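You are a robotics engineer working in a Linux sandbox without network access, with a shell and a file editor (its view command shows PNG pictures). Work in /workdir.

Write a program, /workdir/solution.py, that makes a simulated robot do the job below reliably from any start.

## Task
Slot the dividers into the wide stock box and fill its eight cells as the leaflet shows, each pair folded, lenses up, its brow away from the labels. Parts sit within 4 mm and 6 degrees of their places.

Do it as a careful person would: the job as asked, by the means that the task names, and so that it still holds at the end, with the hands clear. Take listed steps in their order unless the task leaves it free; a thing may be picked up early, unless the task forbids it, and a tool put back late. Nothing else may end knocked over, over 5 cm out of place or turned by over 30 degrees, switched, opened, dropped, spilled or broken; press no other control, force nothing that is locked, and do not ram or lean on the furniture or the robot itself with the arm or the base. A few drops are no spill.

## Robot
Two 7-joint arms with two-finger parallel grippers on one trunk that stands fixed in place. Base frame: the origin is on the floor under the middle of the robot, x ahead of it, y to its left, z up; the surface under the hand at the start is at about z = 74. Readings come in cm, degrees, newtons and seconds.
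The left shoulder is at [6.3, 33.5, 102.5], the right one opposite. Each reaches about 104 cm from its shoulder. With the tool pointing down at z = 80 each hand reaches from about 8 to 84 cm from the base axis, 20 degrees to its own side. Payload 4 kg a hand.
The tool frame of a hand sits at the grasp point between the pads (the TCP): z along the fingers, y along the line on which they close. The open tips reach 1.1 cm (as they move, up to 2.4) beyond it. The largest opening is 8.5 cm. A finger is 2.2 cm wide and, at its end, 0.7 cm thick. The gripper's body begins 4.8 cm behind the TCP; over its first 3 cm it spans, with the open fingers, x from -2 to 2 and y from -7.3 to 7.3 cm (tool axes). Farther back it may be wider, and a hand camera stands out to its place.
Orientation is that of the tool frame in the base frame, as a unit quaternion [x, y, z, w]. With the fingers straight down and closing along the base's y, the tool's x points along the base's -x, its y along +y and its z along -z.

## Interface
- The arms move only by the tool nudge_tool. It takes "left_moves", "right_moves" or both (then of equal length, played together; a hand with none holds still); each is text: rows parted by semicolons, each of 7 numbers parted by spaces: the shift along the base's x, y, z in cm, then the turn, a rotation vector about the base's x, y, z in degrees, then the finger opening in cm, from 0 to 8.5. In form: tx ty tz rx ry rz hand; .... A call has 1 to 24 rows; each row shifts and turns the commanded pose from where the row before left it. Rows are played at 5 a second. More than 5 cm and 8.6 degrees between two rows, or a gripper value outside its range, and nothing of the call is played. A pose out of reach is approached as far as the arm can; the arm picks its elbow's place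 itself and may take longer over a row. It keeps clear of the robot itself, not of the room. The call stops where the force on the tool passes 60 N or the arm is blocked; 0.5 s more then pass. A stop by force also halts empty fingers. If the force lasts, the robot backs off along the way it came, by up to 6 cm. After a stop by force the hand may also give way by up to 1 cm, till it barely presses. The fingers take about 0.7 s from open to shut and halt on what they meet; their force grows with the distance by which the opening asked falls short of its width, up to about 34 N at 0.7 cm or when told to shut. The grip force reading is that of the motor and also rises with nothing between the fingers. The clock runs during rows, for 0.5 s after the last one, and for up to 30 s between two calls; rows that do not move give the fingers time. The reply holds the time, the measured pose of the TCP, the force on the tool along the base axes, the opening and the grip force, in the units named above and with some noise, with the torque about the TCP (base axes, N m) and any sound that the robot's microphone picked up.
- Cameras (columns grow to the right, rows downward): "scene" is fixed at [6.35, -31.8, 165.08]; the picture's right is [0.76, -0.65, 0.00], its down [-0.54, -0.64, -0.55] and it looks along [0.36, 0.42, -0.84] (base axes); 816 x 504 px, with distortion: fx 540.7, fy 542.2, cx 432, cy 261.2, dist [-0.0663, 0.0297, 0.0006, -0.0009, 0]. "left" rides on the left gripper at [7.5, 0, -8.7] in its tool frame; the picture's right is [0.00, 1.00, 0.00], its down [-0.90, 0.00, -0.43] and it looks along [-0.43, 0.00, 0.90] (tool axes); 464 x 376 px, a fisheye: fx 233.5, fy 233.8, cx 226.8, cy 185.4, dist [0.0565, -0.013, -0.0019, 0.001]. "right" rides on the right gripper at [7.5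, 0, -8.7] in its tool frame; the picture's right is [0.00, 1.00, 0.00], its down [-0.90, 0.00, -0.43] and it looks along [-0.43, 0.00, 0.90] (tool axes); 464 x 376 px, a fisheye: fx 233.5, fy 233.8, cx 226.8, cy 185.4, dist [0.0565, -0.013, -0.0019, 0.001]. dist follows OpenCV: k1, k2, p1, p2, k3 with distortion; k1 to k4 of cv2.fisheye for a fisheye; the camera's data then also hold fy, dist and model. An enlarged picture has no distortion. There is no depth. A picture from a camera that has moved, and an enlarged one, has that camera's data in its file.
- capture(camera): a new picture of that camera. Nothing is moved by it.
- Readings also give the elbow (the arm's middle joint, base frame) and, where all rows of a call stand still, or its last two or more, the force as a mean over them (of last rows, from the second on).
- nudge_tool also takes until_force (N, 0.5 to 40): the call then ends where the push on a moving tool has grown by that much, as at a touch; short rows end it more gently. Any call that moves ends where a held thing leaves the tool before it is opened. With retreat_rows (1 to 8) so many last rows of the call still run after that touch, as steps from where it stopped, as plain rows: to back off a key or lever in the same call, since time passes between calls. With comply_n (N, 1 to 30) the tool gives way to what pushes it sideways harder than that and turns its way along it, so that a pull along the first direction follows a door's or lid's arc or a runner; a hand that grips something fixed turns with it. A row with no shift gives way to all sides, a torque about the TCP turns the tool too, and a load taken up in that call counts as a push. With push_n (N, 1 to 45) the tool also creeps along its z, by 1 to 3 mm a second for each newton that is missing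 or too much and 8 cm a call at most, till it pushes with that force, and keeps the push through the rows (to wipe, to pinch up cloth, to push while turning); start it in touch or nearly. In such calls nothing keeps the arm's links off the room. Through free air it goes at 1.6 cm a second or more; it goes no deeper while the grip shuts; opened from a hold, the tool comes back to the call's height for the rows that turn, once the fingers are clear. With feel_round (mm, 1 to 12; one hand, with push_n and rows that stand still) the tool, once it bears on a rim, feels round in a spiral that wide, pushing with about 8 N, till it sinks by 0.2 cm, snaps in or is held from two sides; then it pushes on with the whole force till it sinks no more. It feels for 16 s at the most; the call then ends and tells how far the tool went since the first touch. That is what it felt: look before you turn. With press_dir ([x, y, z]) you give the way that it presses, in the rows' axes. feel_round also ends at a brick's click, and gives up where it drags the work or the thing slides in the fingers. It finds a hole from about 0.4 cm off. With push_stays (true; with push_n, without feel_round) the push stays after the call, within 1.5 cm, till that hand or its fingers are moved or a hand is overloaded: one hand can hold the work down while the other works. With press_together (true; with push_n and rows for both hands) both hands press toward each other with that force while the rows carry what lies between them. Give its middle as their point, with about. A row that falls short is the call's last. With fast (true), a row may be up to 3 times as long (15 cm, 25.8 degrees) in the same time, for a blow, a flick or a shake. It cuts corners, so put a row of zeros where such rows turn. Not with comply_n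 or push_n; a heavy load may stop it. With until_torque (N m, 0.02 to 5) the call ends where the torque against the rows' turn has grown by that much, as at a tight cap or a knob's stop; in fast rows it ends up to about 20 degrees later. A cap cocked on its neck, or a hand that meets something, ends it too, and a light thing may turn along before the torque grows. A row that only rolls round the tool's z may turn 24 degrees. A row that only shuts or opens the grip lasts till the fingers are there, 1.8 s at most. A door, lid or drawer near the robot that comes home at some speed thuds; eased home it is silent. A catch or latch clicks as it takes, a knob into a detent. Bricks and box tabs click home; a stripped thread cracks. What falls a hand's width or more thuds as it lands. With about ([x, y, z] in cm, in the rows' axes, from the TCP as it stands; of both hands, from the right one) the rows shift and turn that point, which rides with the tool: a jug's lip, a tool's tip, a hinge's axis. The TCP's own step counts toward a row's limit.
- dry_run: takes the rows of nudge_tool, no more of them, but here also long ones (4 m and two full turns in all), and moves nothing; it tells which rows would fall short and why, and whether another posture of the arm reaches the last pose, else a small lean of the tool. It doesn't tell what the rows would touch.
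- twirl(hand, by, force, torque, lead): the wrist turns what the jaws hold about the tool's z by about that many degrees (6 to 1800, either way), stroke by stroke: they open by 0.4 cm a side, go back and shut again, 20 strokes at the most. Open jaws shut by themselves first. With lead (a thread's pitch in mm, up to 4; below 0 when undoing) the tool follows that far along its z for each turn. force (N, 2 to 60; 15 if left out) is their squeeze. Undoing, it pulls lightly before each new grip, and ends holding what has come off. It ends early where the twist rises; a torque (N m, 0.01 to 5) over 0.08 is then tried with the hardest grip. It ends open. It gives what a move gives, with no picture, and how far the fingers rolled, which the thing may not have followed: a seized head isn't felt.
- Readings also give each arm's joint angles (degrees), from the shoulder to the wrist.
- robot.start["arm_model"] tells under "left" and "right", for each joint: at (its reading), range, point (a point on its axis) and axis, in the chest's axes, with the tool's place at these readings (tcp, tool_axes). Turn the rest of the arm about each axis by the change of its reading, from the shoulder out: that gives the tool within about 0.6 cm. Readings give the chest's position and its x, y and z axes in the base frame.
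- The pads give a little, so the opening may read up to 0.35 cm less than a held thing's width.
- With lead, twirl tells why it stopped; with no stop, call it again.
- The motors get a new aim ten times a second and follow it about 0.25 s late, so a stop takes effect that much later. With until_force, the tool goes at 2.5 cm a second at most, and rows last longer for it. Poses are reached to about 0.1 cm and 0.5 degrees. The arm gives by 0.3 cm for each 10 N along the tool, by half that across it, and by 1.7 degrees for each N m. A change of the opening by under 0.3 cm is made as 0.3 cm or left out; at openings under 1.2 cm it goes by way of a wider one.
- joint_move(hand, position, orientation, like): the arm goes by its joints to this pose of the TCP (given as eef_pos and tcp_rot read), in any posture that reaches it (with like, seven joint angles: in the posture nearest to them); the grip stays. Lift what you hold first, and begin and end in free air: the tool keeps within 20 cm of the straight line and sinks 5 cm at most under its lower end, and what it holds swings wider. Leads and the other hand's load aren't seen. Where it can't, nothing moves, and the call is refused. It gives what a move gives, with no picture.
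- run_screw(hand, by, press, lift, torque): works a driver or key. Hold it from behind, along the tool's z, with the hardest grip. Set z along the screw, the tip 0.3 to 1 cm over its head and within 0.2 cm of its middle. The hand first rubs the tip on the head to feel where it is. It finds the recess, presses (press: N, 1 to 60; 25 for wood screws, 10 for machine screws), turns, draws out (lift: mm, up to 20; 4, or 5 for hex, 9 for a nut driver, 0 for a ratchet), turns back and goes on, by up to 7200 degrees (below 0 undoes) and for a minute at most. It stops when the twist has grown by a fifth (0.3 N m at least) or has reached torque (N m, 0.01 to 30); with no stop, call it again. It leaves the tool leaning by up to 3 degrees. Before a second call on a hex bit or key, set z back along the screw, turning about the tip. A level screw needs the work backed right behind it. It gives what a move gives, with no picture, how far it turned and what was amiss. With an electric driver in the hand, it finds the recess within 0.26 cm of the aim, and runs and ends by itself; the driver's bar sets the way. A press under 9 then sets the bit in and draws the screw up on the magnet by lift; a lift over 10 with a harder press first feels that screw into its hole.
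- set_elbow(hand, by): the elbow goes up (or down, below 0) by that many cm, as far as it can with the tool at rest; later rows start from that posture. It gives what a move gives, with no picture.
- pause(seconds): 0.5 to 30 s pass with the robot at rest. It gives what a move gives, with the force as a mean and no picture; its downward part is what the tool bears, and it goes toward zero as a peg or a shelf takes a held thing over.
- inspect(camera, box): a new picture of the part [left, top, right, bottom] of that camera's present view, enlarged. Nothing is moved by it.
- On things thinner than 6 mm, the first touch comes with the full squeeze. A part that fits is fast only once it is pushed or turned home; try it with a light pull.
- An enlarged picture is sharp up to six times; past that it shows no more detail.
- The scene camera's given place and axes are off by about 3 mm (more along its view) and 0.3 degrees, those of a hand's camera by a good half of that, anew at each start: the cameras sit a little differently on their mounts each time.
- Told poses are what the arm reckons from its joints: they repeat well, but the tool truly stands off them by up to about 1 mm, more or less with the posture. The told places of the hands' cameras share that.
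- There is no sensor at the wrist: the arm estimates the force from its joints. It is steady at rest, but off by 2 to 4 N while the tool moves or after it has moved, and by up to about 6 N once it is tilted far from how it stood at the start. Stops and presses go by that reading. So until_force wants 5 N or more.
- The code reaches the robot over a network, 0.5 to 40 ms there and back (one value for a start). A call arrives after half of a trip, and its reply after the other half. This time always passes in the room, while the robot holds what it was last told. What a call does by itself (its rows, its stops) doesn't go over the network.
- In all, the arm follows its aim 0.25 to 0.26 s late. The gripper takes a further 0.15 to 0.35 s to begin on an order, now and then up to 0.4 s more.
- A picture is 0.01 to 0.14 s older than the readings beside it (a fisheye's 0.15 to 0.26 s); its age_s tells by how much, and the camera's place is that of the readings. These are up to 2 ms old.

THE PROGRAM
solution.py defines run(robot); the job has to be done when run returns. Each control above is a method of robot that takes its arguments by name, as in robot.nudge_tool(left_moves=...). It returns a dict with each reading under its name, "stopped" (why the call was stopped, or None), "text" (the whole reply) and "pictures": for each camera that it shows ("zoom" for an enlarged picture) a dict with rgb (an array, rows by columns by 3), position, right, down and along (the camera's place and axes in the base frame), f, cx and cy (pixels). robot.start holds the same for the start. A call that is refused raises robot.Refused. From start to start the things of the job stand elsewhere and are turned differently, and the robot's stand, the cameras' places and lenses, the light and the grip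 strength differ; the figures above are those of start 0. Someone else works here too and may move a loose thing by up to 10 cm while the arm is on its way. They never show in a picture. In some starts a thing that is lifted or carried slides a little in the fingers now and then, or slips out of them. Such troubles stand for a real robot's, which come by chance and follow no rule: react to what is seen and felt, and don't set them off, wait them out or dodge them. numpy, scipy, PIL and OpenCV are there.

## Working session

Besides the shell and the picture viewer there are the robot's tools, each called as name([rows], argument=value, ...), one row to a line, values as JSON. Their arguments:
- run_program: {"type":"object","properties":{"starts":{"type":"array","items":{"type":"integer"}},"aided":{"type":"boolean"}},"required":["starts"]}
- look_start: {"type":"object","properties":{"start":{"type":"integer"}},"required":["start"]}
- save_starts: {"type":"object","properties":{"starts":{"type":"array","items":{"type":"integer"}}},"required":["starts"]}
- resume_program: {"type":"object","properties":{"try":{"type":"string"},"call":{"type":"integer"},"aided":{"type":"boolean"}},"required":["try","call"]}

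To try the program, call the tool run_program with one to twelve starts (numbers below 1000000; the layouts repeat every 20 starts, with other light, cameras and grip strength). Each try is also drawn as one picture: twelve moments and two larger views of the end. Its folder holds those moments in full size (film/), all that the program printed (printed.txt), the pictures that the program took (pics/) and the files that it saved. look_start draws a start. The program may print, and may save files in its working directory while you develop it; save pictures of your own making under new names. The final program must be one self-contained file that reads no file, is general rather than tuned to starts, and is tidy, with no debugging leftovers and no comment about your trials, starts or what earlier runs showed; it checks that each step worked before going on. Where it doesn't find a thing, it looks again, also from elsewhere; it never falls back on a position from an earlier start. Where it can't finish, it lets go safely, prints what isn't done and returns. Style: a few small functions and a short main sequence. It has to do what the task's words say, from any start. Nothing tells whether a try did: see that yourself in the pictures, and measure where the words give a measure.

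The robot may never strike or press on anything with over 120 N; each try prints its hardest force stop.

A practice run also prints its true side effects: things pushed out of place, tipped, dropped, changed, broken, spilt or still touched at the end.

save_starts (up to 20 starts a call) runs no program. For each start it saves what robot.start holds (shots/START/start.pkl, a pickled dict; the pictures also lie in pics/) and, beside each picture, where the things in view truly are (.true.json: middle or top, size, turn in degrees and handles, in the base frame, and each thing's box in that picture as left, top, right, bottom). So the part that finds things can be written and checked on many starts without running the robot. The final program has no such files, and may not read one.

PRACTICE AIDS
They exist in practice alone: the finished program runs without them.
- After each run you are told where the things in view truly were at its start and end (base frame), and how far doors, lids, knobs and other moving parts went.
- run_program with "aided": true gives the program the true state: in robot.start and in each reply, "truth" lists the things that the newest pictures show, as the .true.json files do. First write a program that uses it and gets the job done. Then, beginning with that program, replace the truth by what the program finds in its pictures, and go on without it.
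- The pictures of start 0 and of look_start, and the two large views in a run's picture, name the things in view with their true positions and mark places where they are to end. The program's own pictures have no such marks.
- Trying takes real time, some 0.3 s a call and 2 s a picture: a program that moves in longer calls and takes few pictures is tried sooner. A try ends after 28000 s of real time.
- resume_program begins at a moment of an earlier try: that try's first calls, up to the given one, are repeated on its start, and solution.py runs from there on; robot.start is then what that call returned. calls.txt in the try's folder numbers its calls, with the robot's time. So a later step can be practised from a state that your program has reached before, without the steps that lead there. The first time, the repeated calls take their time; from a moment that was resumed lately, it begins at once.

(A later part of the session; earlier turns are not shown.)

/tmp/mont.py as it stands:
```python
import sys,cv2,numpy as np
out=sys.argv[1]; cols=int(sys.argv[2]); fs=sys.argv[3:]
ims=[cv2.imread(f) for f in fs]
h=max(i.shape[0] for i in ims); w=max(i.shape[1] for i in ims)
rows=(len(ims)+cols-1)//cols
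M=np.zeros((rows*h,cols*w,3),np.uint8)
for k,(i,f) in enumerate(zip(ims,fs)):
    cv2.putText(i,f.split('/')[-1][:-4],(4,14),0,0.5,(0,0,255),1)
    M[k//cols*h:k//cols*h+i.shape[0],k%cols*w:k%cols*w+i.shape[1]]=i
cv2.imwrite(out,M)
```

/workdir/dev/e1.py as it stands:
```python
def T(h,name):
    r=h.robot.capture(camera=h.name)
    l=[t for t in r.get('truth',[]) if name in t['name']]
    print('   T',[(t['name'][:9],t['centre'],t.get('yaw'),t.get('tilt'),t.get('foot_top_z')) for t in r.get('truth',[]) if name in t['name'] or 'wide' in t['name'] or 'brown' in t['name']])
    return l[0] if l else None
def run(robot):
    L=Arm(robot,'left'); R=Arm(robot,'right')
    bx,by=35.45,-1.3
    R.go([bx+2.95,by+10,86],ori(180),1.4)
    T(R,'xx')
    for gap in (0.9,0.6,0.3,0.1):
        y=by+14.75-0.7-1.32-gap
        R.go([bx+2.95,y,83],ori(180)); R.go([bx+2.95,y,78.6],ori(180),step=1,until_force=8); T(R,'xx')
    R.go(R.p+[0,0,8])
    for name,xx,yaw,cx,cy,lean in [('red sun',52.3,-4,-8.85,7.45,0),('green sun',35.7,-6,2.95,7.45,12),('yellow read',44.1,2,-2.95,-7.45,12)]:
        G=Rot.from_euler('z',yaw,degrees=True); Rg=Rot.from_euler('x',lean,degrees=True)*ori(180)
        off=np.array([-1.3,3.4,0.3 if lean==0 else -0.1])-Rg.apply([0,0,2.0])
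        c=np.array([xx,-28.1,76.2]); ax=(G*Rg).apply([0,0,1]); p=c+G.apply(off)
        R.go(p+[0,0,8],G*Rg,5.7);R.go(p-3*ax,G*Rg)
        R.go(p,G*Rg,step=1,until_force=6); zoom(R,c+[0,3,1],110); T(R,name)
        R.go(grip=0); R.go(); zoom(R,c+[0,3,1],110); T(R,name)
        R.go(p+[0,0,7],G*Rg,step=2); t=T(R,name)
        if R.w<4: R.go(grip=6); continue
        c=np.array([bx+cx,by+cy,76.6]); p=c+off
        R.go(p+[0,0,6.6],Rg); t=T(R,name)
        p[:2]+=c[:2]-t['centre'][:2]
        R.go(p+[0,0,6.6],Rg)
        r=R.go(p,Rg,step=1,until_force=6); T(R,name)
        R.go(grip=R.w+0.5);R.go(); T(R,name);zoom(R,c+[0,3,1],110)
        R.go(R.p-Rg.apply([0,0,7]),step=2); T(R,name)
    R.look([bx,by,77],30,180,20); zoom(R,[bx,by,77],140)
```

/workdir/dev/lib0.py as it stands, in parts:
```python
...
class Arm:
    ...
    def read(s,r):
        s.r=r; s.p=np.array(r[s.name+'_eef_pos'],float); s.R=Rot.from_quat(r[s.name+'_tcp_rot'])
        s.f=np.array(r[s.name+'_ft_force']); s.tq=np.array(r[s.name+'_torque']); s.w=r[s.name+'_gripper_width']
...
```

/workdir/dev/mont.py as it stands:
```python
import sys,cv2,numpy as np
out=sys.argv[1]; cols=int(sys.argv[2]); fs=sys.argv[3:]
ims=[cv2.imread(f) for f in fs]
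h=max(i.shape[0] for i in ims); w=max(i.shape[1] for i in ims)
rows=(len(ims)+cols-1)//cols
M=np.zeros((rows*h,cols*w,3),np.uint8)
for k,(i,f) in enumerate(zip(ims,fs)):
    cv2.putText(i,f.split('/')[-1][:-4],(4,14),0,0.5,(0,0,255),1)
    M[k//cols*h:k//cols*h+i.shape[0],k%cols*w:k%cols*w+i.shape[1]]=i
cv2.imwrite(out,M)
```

resume_program(try="006_start3", call=68, aided=true)

```text
start 3: the program crashed; ended at 130 s after 18 calls; force stops 0; side effects: none; picture: runs/008_start3/film.png
truly, at the start (base frame, cm): brown divider middle [38.0, -39.7, 77.0], turned 0.0 degrees; white divider middle [50.1, -1.3, 77.0], turned -90.0 degrees; brown divider middle [38.0, -43.2, 77.0], turned 0.0 degrees; white divider middle [53.2, -1.3, 77.0], turned -90.0 degrees; brown divider middle [38.0, -46.7, 77.0], turned 0.0 degrees; white divider middle [56.3, -1.3, 77.0], turned -90.0 degrees; red sunglasses middle [52.3, -28.1, 76.2], turned -94.0 degrees; yellow sunglasses middle [27.4, 25.5, 76.2], turned -94.0 degrees; green sunglasses middle [35.7, -28.1, 76.2], turned -96.0 degrees; blue sunglasses middle [44.0, 25.5, 76.2], turned -96.0 degrees; red reading glasses middle [52.4, 25.5, 76.2], turned -85.0 degrees; yellow reading glasses middle [44.1, -28.1, 76.2], turned -88.0 degrees; green reading glasses middle [35.8, 25.5, 76.2], turned -88.0 degrees; blue reading glasses middle [27.5, -28.1, 76.2], turned -85.0 degrees; right temple arm middle [44.6, -27.5, 75.7], turned to 87.6 degrees (shut 88.0, open 0.0); right temple arm middle [36.3, 26.1, 75.7], turned to 87.6 degrees (shut 88.0, open 0.0)
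truly, at the end (base frame, cm): brown divider middle [35.4, -1.3, 77.4], turned 0.0 degrees; white divider middle [29.6, -1.3, 77.4], turned -90.0 degrees; brown divider middle [35.4, 13.6, 77.4], turned 0.0 degrees; white divider middle [35.4, -1.3, 77.4], turned -90.0 degrees; brown divider middle [35.5, -16.2, 77.4], turned 0.0 degrees; white divider middle [41.3, -1.3, 77.4], turned -90.0 degrees; red sunglasses middle [52.3, -28.1, 76.2], turned -94.0 degrees; yellow sunglasses middle [27.4, 25.5, 76.2], turned -94.0 degrees; green sunglasses middle [35.7, -28.1, 76.2], turned -96.0 degrees; blue sunglasses middle [44.0, 25.5, 76.2], turned -96.0 degrees; red reading glasses middle [52.4, 25.5, 76.2], turned -85.0 degrees; yellow reading glasses middle [44.1, -28.1, 76.2], turned -88.0 degrees; green reading glasses middle [35.8, 25.5, 76.2], turned -88.0 degrees; blue reading glasses middle [27.5, -28.1, 76.2], turned -85.0 degrees; right temple arm middle [53.2, -27.6, 75.7], turned to 87.6 degrees (shut 88.0, open 0.0); left temple arm middle [53.1, -28.6, 75.1], turned to 85.0 degrees (shut 85.0, open 0.0)
truly, parts that move: right temple arm turns from 88 (shut) to 0 (open) degrees: 87.6 at the start, 87.6 to 87.6 on the way, 87.6 at the end; right temple arm turns from 88 (shut) to 0 (open) degrees: 87.6 at the start, 87.6 to 87.6 on the way, 87.6 at the end; right temple arm turns from 88 (shut) to 0 (open) degrees: 87.6 at the start, 87.6 to 87.6 on the way, 87.6 at the end; left temple arm turns from 85 (shut) to 0 (open) degrees: 85 at the start, 85 to 85 on the way, 85 at the end; left temple arm turns from 85 (shut) to 0 (open) degrees: 85 at the start, 85 to 85 on the way, 85 at the end; left temple arm turns from 85 (shut) to 0 (open) degrees: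 85 at the start, 85 to 85 on the way, 85 at the end
rr [-0.05  0.04  0.05] [0.34 0.11 0.  ] F [-0.6 -0.3 -0.4] T [0.05 0.18 0.06] w 1.4 0.0 J [45.3, 45.3, -14.4, 81.8, 12.3, 54.1, -62.8] real 1.0
right t 120.2 to [38.4  11.13 78.6 ] err [-0.   -0.01 -0.01] [ 0.11 -0.34  0.  ] F [0.6 0.  1.4] T [0.04 0.25 0.  ] w 1.4 0.1 J [45.5, 49.2, -14.4, 83.7, 14.8, 48.7, -64.9] real 3.1
   T [('brown div', [35.4, -1.3, 77.4], 0.0, 0, [75.3, 79.5]), ('brown div', [35.4, 13.6, 77.4], 0.0, 0, [75.3, 79.5]), ('brown div', [35.5, -16.2, 77.4], 0.0, 0, [75.3, 79.5]), ('wide stoc', [35.4, -1.2, 76.6], -90.0, 0, [74.9, 78.4])]
right t 121.2 to [38.4  11.33 83.  ] err [ 0.02 -0.02  0.03] [-0.23  0.34  0.  ] F [0.3 0.2 1.5] T [-0.09  0.18  0.26] w 1.4 0.1 J [45.1, 46.0, -15.4, 80.7, 13.2, 55.4, -63.5] real 0.9
right t 123.5 to [38.4  11.33 78.6 ] err [ 0.05 -0.03 -0.08] [-0.   -0.23  0.  ] F [-0.1  0.3  0.8] T [-0.1   0.06  0.2 ] w 1.4 0.0 J [45.9, 49.4, -13.9, 83.1, 14.3, 49.0, -64.5] real 2.7
   T [('brown div', [35.4, -1.3, 77.4], 0.0, 0, [75.3, 79.5]), ('brown div', [35.4, 13.6, 77.4], 0.0, 0, [75.3, 79.5]), ('brown div', [35.5, -16.2, 77.4], 0.0, 0, [75.3, 79.5]), ('wide stoc', [35.4, -1.2, 76.6], -90.0, 0, [74.9, 78.4])]
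right t 124.4 to [38.45 11.3  86.52] err [-0.02  0.05  0.11] [ 0.11 -0.11  0.  ] F [0.6 0.5 0.2] T [0.02 0.31 0.19] w 1.4 0.1 J [45.4, 42.8, -15.1, 79.3, 12.2, 59.2, -62.8] real 0.9
right t 126.9 to [ 51.24 -24.62  86.5 ] err [-0.06 -0.01 -0.06] [0.24 0.22 0.22] F [-0.8  1.   0.2] T [-0.05  0.04  0.11] w 5.69 0.0 J [-0.1, 33.4, -15.4, 98.6, 10.7, 49.6, -23.6] real 3.4
right t 128.0 to [ 51.24 -24.62  81.5 ] err [ 0.04 -0.09 -0.04] [-0.24 -0.22 -0.24] F [ 0.6 -0.1  0. ] T [0.16 0.26 0.11] w 5.69 0.0 J [1.6, 38.0, -13.2, 101.6, 12.5, 41.8, -25.8] real 1.1
right t 129.7 to [ 51.24 -24.62  78.5 ] err [-0.08  0.04 -0.01] [-0.1   0.46  0.22] F [-1.1  1.6  0.8] T [-0.19  0.01  0.26] w 5.69 0.0 J [2.2, 41.3, -12.4, 102.3, 13.2, 38.3, -25.9] real 1.9
Traceback (most recent call last):
  File "solution.py", line 79, in run
    R.go(p,G*Rg,step=1,until_force=6); zoom(R,c+[0,3,1],110); T(R,name)
                                       ~~~~^^^^^^^^^^^^^^^^^
  File "solution.py", line 42, in zoom
    pic=dict(h.robot.start['pictures'][h.name])
             ~~~~~~~~~~~~~~~~~~~~~~~~~^^^^^^^^
KeyError: 'right'
```

```bash
cd /workdir; sed -i "s/pic=dict(h.robot.start\['pictures'\]\[h.name\])/pic=dict(f=233.5,fy=233.8,cx=226.8,cy=185.4,dist=[0.0565,-0.013,-0.0019,0.001])/" dev/lib0.py; python3 - <<'E'
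s=open('/workdir/dev/e1.py').read()
a=s.index("    T(R,'xx')"); b=s.index("    for name,xx")
open('/workdir/dev/e1.py','w').write(s[:a]+s[b:])
E
cat dev/lib0.py dev/e1.py > solution.py
```

```text
(no output)
```

resume_program(try="006_start3", call=68, aided=true)

```text
start 3: the program ran to its end; ended at 171 s after 69 calls; force stops 0; side effects: none; picture: runs/009_start3/film.png
truly, at the start (base frame, cm): brown divider middle [38.0, -39.7, 77.0], turned 0.0 degrees; white divider middle [50.1, -1.3, 77.0], turned -90.0 degrees; brown divider middle [38.0, -43.2, 77.0], turned 0.0 degrees; white divider middle [53.2, -1.3, 77.0], turned -90.0 degrees; brown divider middle [38.0, -46.7, 77.0], turned 0.0 degrees; white divider middle [56.3, -1.3, 77.0], turned -90.0 degrees; red sunglasses middle [52.3, -28.1, 76.2], turned -94.0 degrees; yellow sunglasses middle [27.4, 25.5, 76.2], turned -94.0 degrees; green sunglasses middle [35.7, -28.1, 76.2], turned -96.0 degrees; blue sunglasses middle [44.0, 25.5, 76.2], turned -96.0 degrees; red reading glasses middle [52.4, 25.5, 76.2], turned -85.0 degrees; yellow reading glasses middle [44.1, -28.1, 76.2], turned -88.0 degrees; green reading glasses middle [35.8, 25.5, 76.2], turned -88.0 degrees; blue reading glasses middle [27.5, -28.1, 76.2], turned -85.0 degrees; right temple arm middle [44.6, -27.5, 75.7], turned to 87.6 degrees (shut 88.0, open 0.0); right temple arm middle [36.3, 26.1, 75.7], turned to 87.6 degrees (shut 88.0, open 0.0)
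truly, at the end (base frame, cm): brown divider middle [35.4, -1.2, 77.4], turned 0.0 degrees; white divider middle [29.5, -1.1, 77.4], turned -90.0 degrees; brown divider middle [35.4, 13.7, 77.4], turned 0.0 degrees; white divider middle [35.4, -1.1, 77.4], turned -90.0 degrees; brown divider middle [35.4, -16.1, 77.4], turned 0.0 degrees; white divider middle [41.3, -1.2, 77.4], turned -90.0 degrees; red sunglasses middle [26.6, 6.1, 76.6], turned -90.0 degrees; yellow sunglasses middle [27.4, 25.5, 76.2], turned -94.0 degrees; green sunglasses middle [38.4, 6.2, 76.6], turned -90.0 degrees; blue sunglasses middle [44.0, 25.5, 76.2], turned -96.0 degrees; red reading glasses middle [52.3, 25.5, 76.2], turned -85.0 degrees; yellow reading glasses middle [32.5, -8.8, 76.6], turned -90.0 degrees; green reading glasses middle [35.7, 25.5, 76.2], turned -88.0 degrees; blue reading glasses middle [27.5, -28.1, 76.2], turned -85.0 degrees; wide stock box middle [35.4, -1.1, 76.6], turned -90.0 degrees; right temple arm middle [33.0, -8.2, 76.1], turned to 87.6 degrees (shut 88.0, open 0.0)
truly, parts that move: right temple arm turns from 88 (shut) to 0 (open) degrees: 87.6 at the start, 87.6 to 87.6 on the way, 87.6 at the end; right temple arm turns from 88 (shut) to 0 (open) degrees: 87.6 at the start, 87.6 to 87.6 on the way, 87.6 at the end; left temple arm turns from 85 (shut) to 0 (open) degrees: 85 at the start, 84.9 to 85 on the way, 85 at the end; right temple arm turns from 88 (shut) to 0 (open) degrees: 87.6 at the start, 87.5 to 87.7 on the way, 87.6 at the end
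wn div', [35.4, -16.1, 77.4], 0.0, 0, [75.3, 79.5]), ('yellow re', [44.0, -28.3, 83.1], -88.0, 4, [81.8, 84.4])]
right t 161.0 to [31.2  -5.77 85.06] err [-0.03  0.08 -0.08] [ 0.05 -0.15  0.33] F [ 0.7 -1.   0.2] T [0.32 0.15 0.16] w 4.96 39.8 J [22.3, 23.6, -22.2, 124.6, -0.3, 25.2, -41.6] real 1.6
   T [('brown div', [35.4, -1.2, 77.4], 0.0, 0, [75.3, 79.5]), ('brown div', [35.4, 13.7, 77.4], 0.0, 0, [75.3, 79.5]), ('brown div', [35.4, -16.1, 77.4], 0.0, 0, [75.3, 79.5]), ('yellow re', [32.4, -8.8, 83.1], -90.0, 4, [81.7, 84.4])]
right t 161.8 to [31.3  -5.72 85.06] err [ 0.07 -0.05  0.03] [ 0.05 -0.08 -0.35] F [0.6 0.1 0.4] T [0.05 0.14 0.14] w 4.96 40.2 J [22.0, 23.5, -22.1, 124.5, -0.4, 25.4, -41.7] real 0.6
STOP stopped in row 7 (right hand): the force on the tool changed by as much as was asked; the commanded pose now lies on the row's line, as far along as the tool got
right t 165.3 to [31.3  -5.72 78.46] err [-0.02  0.04  0.08] [-0.07 -0.04  0.34] F [0.1 0.1 2.4] T [-0.09  0.18  0.2 ] w 4.96 40.3 J [26.1, 33.2, -17.7, 127.9, 2.2, 12.4, -42.2] real 2.9
   T [('brown div', [35.4, -1.2, 77.4], 0.0, 0, [75.3, 79.5]), ('brown div', [35.4, 13.7, 77.4], 0.0, 0, [75.3, 79.5]), ('brown div', [35.4, -16.1, 77.4], 0.0, 0, [75.3, 79.5]), ('yellow re', [32.5, -8.8, 76.6], -90.0, 4, [75.3, 77.9])]
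right t 166.5 to [31.28 -5.68 78.54] err [0. 0. 0.] [0. 0. 0.] F [0.3 0.1 2.1] T [-0.06  0.19  0.19] w 5.44 0.0 J [26.1, 33.2, -17.7, 127.8, 2.2, 12.4, -42.2] real 1.3
right t 167.2 to [31.28 -5.68 78.54] err [0. 0. 0.] [0. 0. 0.] F [0.3 0.2 2.1] T [-0.07  0.2   0.19] w 5.44 0.1 J [26.1, 33.2, -17.7, 127.8, 2.2, 12.4, -42.2] real 0.5
   T [('brown div', [35.4, -1.2, 77.4], 0.0, 0, [75.3, 79.5]), ('brown div', [35.4, 13.7, 77.4], 0.0, 0, [75.3, 79.5]), ('brown div', [35.4, -16.1, 77.4], 0.0, 0, [75.3, 79.5]), ('yellow re', [32.5, -8.8, 76.6], -90.0, 5, [75.2, 77.9])]
right t 168.6 to [31.28 -7.14 85.39] err [-0.07 -0.06  0.02] [ 0.   -0.1  -0.13] F [ 1.  -0.3  1.3] T [-0.03  0.23  0.09] w 5.44 0.2 J [19.0, 22.3, -23.3, 125.9, -1.1, 25.7, -38.9] real 0.9
   T [('brown div', [35.4, -1.2, 77.4], 0.0, 0, [75.3, 79.5]), ('brown div', [35.4, 13.7, 77.4], 0.0, 0, [75.3, 79.5]), ('brown div', [35.4, -16.1, 77.4], 0.0, 0, [75.3, 79.5]), ('yellow re', [32.5, -8.8, 76.6], -90.0, 5, [75.2, 77.9])]
right t 170.6 to [34.34 -1.3  96.1 ] err [ 0.04 -0.01 -0.12] [-0.11  0.42 -0.02] F [-0.3 -1.2  1.9] T [0.25 0.16 0.2 ] w 5.44 0.1 J [53.5, 15.1, -8.3, 110.0, 26.3, 48.5, -77.9] real 1.3
```

```bash
cd /workdir; sed -e "s/('brown div', \[[^]]*\], [^)]*), //g" runs/009_start3/printed.txt | sed -e 's/ J \[.*//' | cut -c1-200 | head -62;  python3 dev/mont.py /tmp/a.png 4 runs/009_start3/pics/*_zoom.png
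```

```text
right t 110.5 to [38.4  8.7 86. ] err [ 0.02 -0.04 -0.14] [-0.11  0.23 -0.46] F [-0.2  0.8  0. ] T [-0.15  0.1   0.15] w 1.4 0.1
right t 112.8 to [ 51.24 -24.62  86.5 ] err [-0.   -0.05  0.09] [ 0.46 -0.02  0.45] F [-0.8  0.7  0.6] T [0.04 0.08 0.04] w 5.76 0.1
right t 113.7 to [ 51.24 -24.62  81.5 ] err [ 0.06  0.06 -0.02] [-0.35 -0.1  -0.13] F [0.5 0.3 1. ] T [0.01 0.09 0.08] w 5.76 0.0
right t 115.5 to [ 51.24 -24.62  78.5 ] err [-0.03  0.04 -0.02] [-0.35 -0.22 -0.13] F [-0.1 -1.   1.3] T [0.14 0.2  0.12] w 5.76 0.0
   T [('red sungl', [52.3, -28.1, 76.2], -94.0, 5, [74.8, 77.6])]
right t 117.4 to [ 51.21 -24.58  78.48] err [ 0.01 -0.02  0.05] [0.12 0.11 0.11] F [ 0.2 -0.9  4. ] T [-0.02  0.16  0.1 ] w 5.08 41.0
right t 118.1 to [ 51.22 -24.6   78.53] err [-0.01  0.    0.  ] [0. 0. 0.] F [ 0.2 -0.8  4.2] T [-0.04  0.15  0.1 ] w 5.08 40.5
   T [('red sungl', [52.3, -28.0, 76.2], -94.0, 5, [74.8, 77.6])]
right t 119.5 to [ 51.24 -24.62  85.5 ] err [-0.    0.01 -0.01] [-0.   -0.   -0.01] F [0.2 0.4 1.9] T [ 0.03  0.22 -0.03] w 5.08 40.7
   T [('red sungl', [52.4, -28.0, 83.1], -94.0, 5, [81.7, 84.5])]
right t 122.2 to [25.3   9.55 85.5 ] err [0.01 0.11 0.01] [ 0.34 -0.11 -0.11] F [ 0.1 -0.2  0. ] T [0.12 0.07 0.18] w 5.08 40.1
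   T [('red sungl', [26.6, 6.3, 83.1], -90.0, 5, [81.6, 84.5])]
right t 123.0 to [25.3  9.4 85.5] err [-0.04 -0.03 -0.03] [0.   0.23 0.  ] F [-0.1  0.7  0.8] T [-0.03  0.11  0.19] w 5.08 40.5
STOP stopped in row 7 (right hand): the force on the tool changed by as much as was asked; the commanded pose now lies on the row's line, as far along as the tool got
right t 126.5 to [25.3  9.4 78.9] err [ 0.02 -0.07  0.02] [-0.23 -0.23  0.  ] F [-0.2  0.1  2.2] T [0.05 0.13 0.04] w 5.08 40.7
   T [('red sungl', [26.6, 6.0, 76.6], -90.0, 5, [75.2, 78.0])]
right t 127.7 to [25.32  9.33 78.92] err [0. 0. 0.] [0. 0. 0.] F [-0.4  0.2  1.6] T [0.05 0.1  0.03] w 5.56 0.0
right t 128.4 to [25.32  9.33 78.92] err [0.   0.   0.01] [0. 0. 0.] F [-0.4  0.3  1.6] T [0.04 0.11 0.02] w 5.56 0.0
   T [('red sungl', [26.6, 6.1, 76.6], -90.0, 5, [75.2, 78.0])]
right t 129.7 to [25.32  9.33 85.93] err [0.05 0.   0.05] [0. 0. 0.] F [-1.3  1.5  0.5] T [-0.21 -0.01  0.25] w 5.56 0.0
   T [('red sungl', [26.6, 6.1, 76.6], -90.0, 5, [75.2, 78.0])]
right t 132.3 to [ 34.72 -25.    86.06] err [ 0.05  0.02 -0.09] [0.2  0.25 0.26] F [0.2 1.1 0.4] T [-0.13  0.18  0.1 ] w 5.56 0.0
right t 133.3 to [ 34.65 -25.62  80.99] err [-0.06 -0.01  0.01] [0.07 0.04 0.12] F [ 0.  -0.3  1.6] T [0.   0.18 0.2 ] w 5.56 0.1
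right t 135.1 to [ 34.72 -25.    78.06] err [-0.01  0.04  0.04] [-0.04  0.04  0.12] F [-0.8 -1.   1.9] T [0.13 0.13 0.24] w 5.56 0.1
   T [('green sun', [35.7, -28.1, 76.2], -96.0, 5, [74.8, 77.6])]
right t 136.7 to [ 34.71 -24.96  78.1 ] err [0.01 0.03 0.02] [-0.34  0.05 -0.34] F [-1.6 -1.   1.3] T [0.16 0.01 0.21] w 4.99 40.3
right t 137.4 to [ 34.72 -24.93  78.12] err [0. 0. 0.] [0. 0. 0.] F [-1.6 -1.1  1.3] T [0.16 0.   0.2 ] w 4.99 40.7
   T [('green sun', [35.7, -28.2, 76.2], -96.0, 4, [74.9, 77.5])]
right t 138.8 to [ 34.72 -25.    85.06] err [ 0.02 -0.06 -0.04] [ 0.06 -0.14 -0.35] F [-0.1 -0.8 -0.3] T [0.17 0.07 0.16] w 4.99 40.1
   T [('green sun', [35.7, -28.3, 83.1], -96.0, 4, [81.8, 84.5])]
right t 141.9 to [37.1   9.13 85.06] err [-0.06 -0.09  0.03] [ 0.4  -0.25  0.2 ] F [-0.7 -0.1 -0.3] T [-0.06  0.    0.16] w 4.99 40.2
   T [('green sun', [38.4, 6.0, 83.2], -90.0, 5, [81.8, 84.6])]
right t 142.6 to [37.1   9.28 85.06] err [ 0.04  0.04 -0.11] [-0.41 -0.02  0.23] F [-1.4 -1.2  0. ] T [ 0.08 -0.13  0.22] w 4.99 40.0
right t 146.5 to [37.1   9.28 78.46] err [-0.    0.07  0.03] [0.29 0.33 0.15] F [ 0.  -1.1  1.2] T [-0.01  0.24  0.22] w 4.99 40.3
   T [('green sun', [38.4, 6.3, 76.6], -90.0, 4, [75.2, 77.9])]
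right t 147.9 to [37.1   9.35 78.49] err [-0.01  0.    0.  ] [-0.   -0.06 -0.47] F [ 0.4 -1.3  1.6] T [0.06 0.31 0.21] w 5.47 0.0
right t 148.7 to [37.09  9.35 78.49] err [ 0.   -0.01 -0.01] [0. 0. 0.] F [ 0.3 -1.3  1.6] T [0.09 0.3  0.21] w 5.47 0.1
   T [('green sun', [38.4, 6.2, 76.6], -90.0, 5, [75.2, 78.0])]
right t 150.0 to [37.09  7.88 85.33] err [-0.05  0.04  0.04] [-0.   -0.11 -0.01] F [-0.4  0.2 -0.5] T [-0.01  0.12  0.16] w 5.47 0.0
   T [('green sun', [38.4, 6.2, 76.6], -90.0, 5, [75.2, 78.0])]
right t 152.5 to [ 42.7  -25.16  86.06] err [-0.09 -0.07 -0.06] [-0.06  0.11  0.2 ] F [-0.9  1.1  1.1] T [-0.16  0.17  0.05] w 5.8 0.1
right t 153.4 to [ 42.72 -25.79  80.99] err [0.04 0.05 0.06] [-0.06  0.11  0.2 ] F [-0.5 -0.9  1.7] T [0.09 0.16 0.22] w 5.8 0.0
right t 155.2 to [ 42.7  -25.16  78.06] err [ 0.02 -0.05 -0.06] [-0.06  0.11  0.2 ] F [-0.6  0.2  2.7] T [-0.13  0.14  0.26] w 5.8 0.1
   T [('yellow re', [44.1, -28.2, 76.2], -88.0, 5, [74.8, 77.6])]
right t 157.1 to [ 42.72 -25.21  78.  ] err [0.03 0.   0.14] [ 0.   -0.19 -0.37] F [-0.6 -0.7  4.6] T [0.02 0.08 0.24] w 4.96 39.6
right t 157.8 to [ 42.75 -25.21  78.14] err [ 0.   -0.01  0.  ] [0. 0. 0.] F [-0.6 -0.8  4.5] T [0.01 0.07 0.24] w 4.96 40.2
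   T [('yellow re', [44.1, -28.3, 76.2], -88.0, 4, [74.9, 77.5])]
right t 159.1 to [ 42.7  -25.16  85.06] err [-0.03 -0.06 -0.06] [-0.05 -0.08 -0.16] F [ 0.  -0.2 -0.7] T [0.11 0.18 0.12] w 4.96 39.9
   T [('yellow re', [44.0, -28.3, 83.1], -88.0, 4, [81.8, 84.4])]
right t 161.0 to [31.2  -5.77 85.06] err [-0.03  0.08 -0.08] [ 0.05 -0.15  0.33] F [ 0.7 -1.   0.2] T [0.32 0.15 0.16] w 4.96 39.8
   T [('yellow re', [32.4, -8.8, 83.1], -90.0, 4, [81.7, 84.4])]
right t 161.8 to [31.3  -5.72 85.06] err [ 0.07 -0.05  0.03] [ 0.05 -0.08 -0.35] F [0.6 0.1 0.4] T [0.05 0.14 0.14] w 4.96 40.2
STOP stopped in row 7 (right hand): the force on the tool changed by as much as was asked; the commanded pose now lies on the row's line, as far along as the tool got
right t 165.3 to [31.3  -5.72 78.46] err [-0.02  0.04  0.08] [-0.07 -0.04  0.34] F [0.1 0.1 2.4] T [-0.09  0.18  0.2 ] w 4.96 40.3
   T [('yellow re', [32.5, -8.8, 76.6], -90.0, 4, [75.3, 77.9])]
right t 166.5 to [31.28 -5.68 78.54] err [0. 0. 0.] [0. 0. 0.] F [0.3 0.1 2.1] T [-0.06  0.19  0.19] w 5.44 0.0
right t 167.2 to [31.28 -5.68 78.54] err [0. 0. 0.] [0. 0. 0.] F [0.3 0.2 2.1] T [-0.07  0.2   0.19] w 5.44 0.1
   T [('yellow re', [32.5, -8.8, 76.6], -90.0, 5, [75.2, 77.9])]
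right t 168.6 to [31.28 -7.14 85.39] err [-0.07 -0.06  0.02] [ 0.   -0.1  -0.13] F [ 1.  -0.3  1.3] T [-0.03  0.23  0.09] w 5.44 0.2
   T [('yellow re', [32.5, -8.8, 76.6], -90.0, 5, [75.2, 77.9])]
right t 170.6 to [34.34 -1.3  96.1 ] err [ 0.04 -0.01 -0.12] [-0.11  0.42 -0.02] F [-0.3 -1.2  1.9] T [0.25 0.16 0.2 ] w 5.44 0.1
```

View /tmp/a.png

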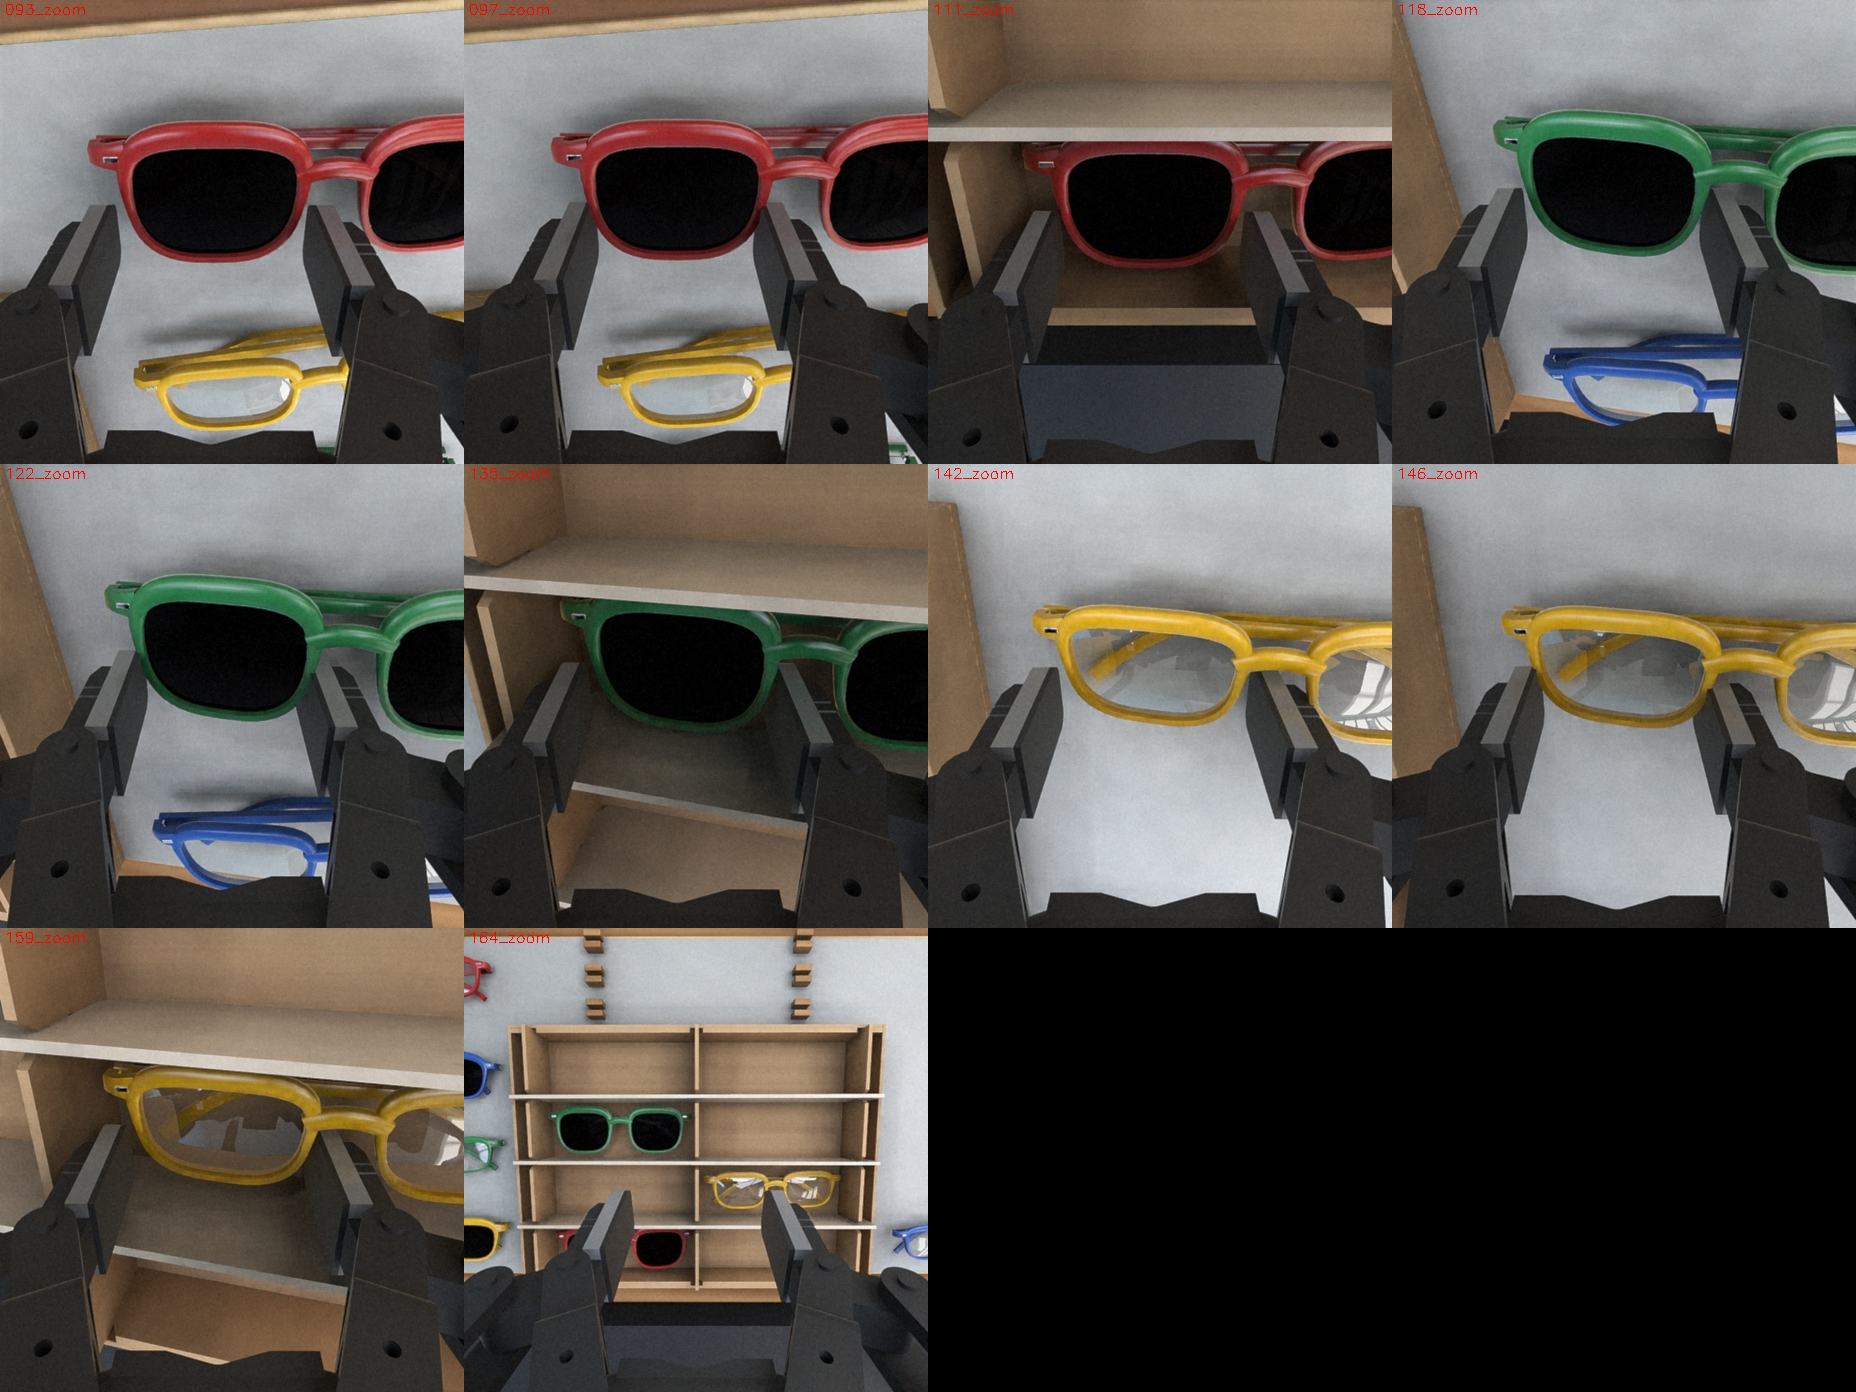

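```bash
cd /workdir && ls && ls dev runs && cat dev/lib0.py dev/geo.py dev/mont.py
```

```text
dev
pics
runs
shots
solution.py
start0
dev:
e1.py
geo.py
lib0.py
mont.py

runs:
002_start1
003_start3
004_start3
005_start3
006_start3
007_start3
008_start3
009_start3
import numpy as np, cv2, pickle, time
from scipy.spatial.transform import Rotation as Rot
DOWN = Rot.from_quat([0,1,0,0])
def ori(yaw=0, pitch=0, roll=0):
    # yaw about base z; pitch about tool y ; roll about tool x
    return Rot.from_euler('z',yaw,degrees=True)*DOWN*Rot.from_euler('YX',[pitch,roll],degrees=True)
class Arm:
    def __init__(s, robot, name):
        s.robot=robot; s.name=name; s.grip=robot.start[name+'_gripper_width']; s.grip=min(8.5,s.grip)
        s.read(robot.start)
    def read(s,r):
        s.r=r; s.p=np.array(r[s.name+'_eef_pos'],float); s.R=Rot.from_quat(r[s.name+'_tcp_rot'])
        s.f=np.array(r[s.name+'_ft_force']); s.tq=np.array(r[s.name+'_torque']); s.w=r[s.name+'_gripper_width']
    def rows(s,p=None,R=None,grip=None,step=4.0,turn=8.0):
        p=s.p if p is None else np.array(p,float); R=s.R if R is None else R
        if grip is not None: s.grip=grip
        d=p-s.p; rv=(R*s.R.inv()).as_rotvec(degrees=True)
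        n=int(max(1,np.ceil(np.linalg.norm(d)/step),np.ceil(np.linalg.norm(rv)/turn)))
        return [list(d/n)+list(rv/n)+[s.grip]]*n
    def play(s,rows,**kw):
        for i in range(0,len(rows),24):
            txt='; '.join(' '.join('%.4f'%v for v in r) for r in rows[i:i+24])
            t=time.time()
            r=s.robot.nudge_tool(**{s.name+'_moves':txt},**kw); s.read(r)
            s.dt=time.time()-t
            if r['stopped']: print('STOP',r['stopped']); break
        return r
    def go(s,p=None,R=None,grip=None,step=4.0,turn=8.0,**kw):
        R0=s.R if R is None else R; p0=s.p if p is None else np.array(p,float)
        r=s.play(s.rows(p,R,grip,step,turn),**kw)
        print(s.name,'t',r['t'],'to',np.round(p0,2),'err',np.round(s.p-p0,2),np.round((s.R*R0.inv()).as_rotvec(degrees=True),2),'F',s.f,'T',s.tq,'w',s.w,r[s.name+'_gripper_force'],'J',r[s.name+'_joint angles'],'real %.1f'%s.dt)
        return r
    def look(s,target,dist,yaw=0,pitch=0,roll=0):
        R=ori(yaw,pitch,roll); ax=R.apply([-0.433,0,0.901])
        return s.go(np.array(target)-dist*ax-R.apply([7.5,0,-8.7]),R)
def fish_px(pic,P):
    d=np.atleast_2d(P)-pic['position']; x=d@pic['right']; y=d@pic['down']; z=d@pic['along']
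    r=np.hypot(x,y); th=np.arctan2(r,z); k=pic['dist']
    td=th*(1+k[0]*th**2+k[1]*th**4+k[2]*th**6+k[3]*th**8)/np.maximum(r,1e-9)
    return np.c_[pic['f']*x*td+pic['cx'],pic['fy']*y*td+pic['cy']]
def zoom(h,P,half=39):
    pic=dict(f=233.5,fy=233.8,cx=226.8,cy=185.4,dist=[0.0565,-0.013,-0.0019,0.001])
    pic['position']=h.p+h.R.apply([7.5,0,-8.7]); pic['right']=h.R.apply([0,1,0]); pic['down']=h.R.apply([-0.901,0,-0.433]); pic['along']=h.R.apply([-0.433,0,0.901])
    u,v=fish_px(pic,P)[0]
    b=[int(np.clip(u-half,0,463)),int(np.clip(v-half,0,375)),int(np.clip(u+half,1,464)),int(np.clip(v+half,1,376))]
    try:
        r=h.robot.inspect(camera=h.name,box=b)
        return r['pictures']['zoom']
    except h.robot.Refused as e: print('refused',e,b)
def jm(h,p,yaw,pitch=0):
    sg=1 if h.name=='right' else -1
    az=np.degrees(np.arctan2(p[1]+33.5*sg,p[0]-6.3))
    j7=(yaw-az)%360-180
    r=h.robot.joint_move(hand=h.name,position=list(map(float,p)),orientation=list(map(float,ori(yaw,pitch).as_quat())),like=[float(sg*az),30,0,90,0,60,float(sg*j7)])
    h.read(r); print('JM',r['t'],h.p,r[h.name+'_joint angles'],r[h.name+'_elbow'],r['stopped'])
def tr(h,name,P=None):
    r=h.robot.capture(camera=h.name)
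    for t in r.get('truth',[]):
        if name in t['name']: print('   T',t['name'],t['centre'],t.get('yaw'),t.get('tilt'),t.get('foot_top_z'))
import numpy as np, cv2, json
def load(path):
    path=path[:-4] if path.endswith('.png') else path
    d=json.load(open(path+'.json'))
    for k in ('position','right','down','along','dist'):
        if k in d: d[k]=np.array(d[k],float)
    d['rgb']=cv2.imread(path+'.png')[:,:,::-1].copy()
    return d
def project(pic,P):
    P=np.asarray(P,float); d=P-pic['position']; x=d@pic['right']; y=d@pic['down']; z=d@pic['along']
    m=pic.get('model'); k=pic.get('dist')
    if m=='fisheye':
        r=np.hypot(x,y); th=np.arctan2(r,z)
        td=th*(1+k[0]*th**2+k[1]*th**4+k[2]*th**6+k[3]*th**8)/np.maximum(r,1e-9); a,b=x*td,y*td
    else:
        a,b=x/z,y/z
        if k is not None:
            r2=a*a+b*b; g=1+k[0]*r2+k[1]*r2**2+k[4]*r2**3
            a,b=a*g+2*k[2]*a*b+k[3]*(r2+2*a*a), b*g+k[2]*(r2+2*b*b)+2*k[3]*a*b
    return np.stack([pic['f']*a+pic['cx'],pic.get('fy',pic['f'])*b+pic['cy']],-1)
def ray(pic,uv):
    uv=np.asarray(uv,float).reshape(-1,2); m=pic.get('model'); k=pic.get('dist')
    K=np.array([[pic['f'],0,pic['cx']],[0,pic.get('fy',pic['f']),pic['cy']],[0,0,1]])
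    if m=='fisheye': n=cv2.fisheye.undistortPoints(uv[:,None],K,k)[:,0]
    else: n=cv2.undistortPoints(uv[:,None],K,k)[:,0]
    return n[:,:1]*pic['right']+n[:,1:]*pic['down']+pic['along']
def hit(pic,uv,val,axis=2):
    r=ray(pic,uv); return pic['position']+r*((val-pic['position'][axis])/r[:,axis])[:,None]
def ortho(pic,o,u,v,nu,nv):
    g=np.array(o)+np.arange(nu)[None,:,None]*np.array(u)+np.arange(nv)[:,None,None]*np.array(v)
    q=project(pic,g).astype(np.float32)
    return cv2.remap(pic['rgb'],q[...,0],q[...,1],cv2.INTER_CUBIC)
def grid_view(pic,c,u,v,w,h,s=100):
    """plane through c, axes u (right), v (down); ticks each cm"""
    u=np.array(u,float);v=np.array(v,float);c=np.array(c,float)
    o=c-u*w/2-v*h/2
    im=ortho(pic,o,u/s,v/s,int(w*s),int(h*s))[:,:,::-1].copy()
    ov=im.copy()
    for i in range(-int(w/2),int(w/2)+1):
        x=int((i+w/2)*s); cv2.line(ov,(x,0),(x,im.shape[0]),(255,0,255),1); cv2.putText(im,str(i),(x+2,12),0,0.4,(255,0,255),1);cv2.putText(ov,str(i),(x+2,12),0,0.4,(255,0,255),1)
    for i in range(-int(h/2),int(h/2)+1):
        y=int((i+h/2)*s); cv2.line(ov,(0,y),(im.shape[1],y),(255,0,255),1); cv2.putText(im,str(i),(2,y-2),0,0.4,(255,0,255),1);cv2.putText(ov,str(i),(2,y-2),0,0.4,(255,0,255),1)
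    return cv2.addWeighted(im,0.6,ov,0.4,0)
def tri(obs):
    A=np.zeros((3,3));b=np.zeros(3)
    for pic,uv in obs:
        r=ray(pic,uv)[0]; r/=np.linalg.norm(r); M=np.eye(3)-np.outer(r,r); A+=M;b+=M@pic['position']
    P=np.linalg.solve(A,b)
    return P,[np.round(project(p,P)-uv,1) for p,uv in obs]
import pickle
def shot(s): return pickle.load(open(f'/workdir/shots/{s}/start.pkl','rb'))
def truth(s):
    th={}
    for c in ['scene','left','right']:
        for t in json.load(open(f'/workdir/shots/{s}/pics/000_{c}.true.json'))['things']:
            th[(t['name'],tuple(t['centre']))]=t
    return list(th.values())
def kit_truth(s):
    w=sorted([t for t in truth(s) if t['name']=='white divider'],key=lambda t:t['centre'][0])
    a=np.radians(w[0]['yaw']+90); c=np.mean([t['centre'] for t in w],0)[:2]-17.7*np.array([np.cos(a),np.sin(a)])
    return c[0],c[1],a
import sys,cv2,numpy as np
out=sys.argv[1]; cols=int(sys.argv[2]); fs=sys.argv[3:]
ims=[cv2.imread(f) for f in fs]
h=max(i.shape[0] for i in ims); w=max(i.shape[1] for i in ims)
rows=(len(ims)+cols-1)//cols
M=np.zeros((rows*h,cols*w,3),np.uint8)
for k,(i,f) in enumerate(zip(ims,fs)):
    cv2.putText(i,f.split('/')[-1][:-4],(4,14),0,0.5,(0,0,255),1)
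    M[k//cols*h:k//cols*h+i.shape[0],k%cols*w:k%cols*w+i.shape[1]]=i
cv2.imwrite(out,M)
```

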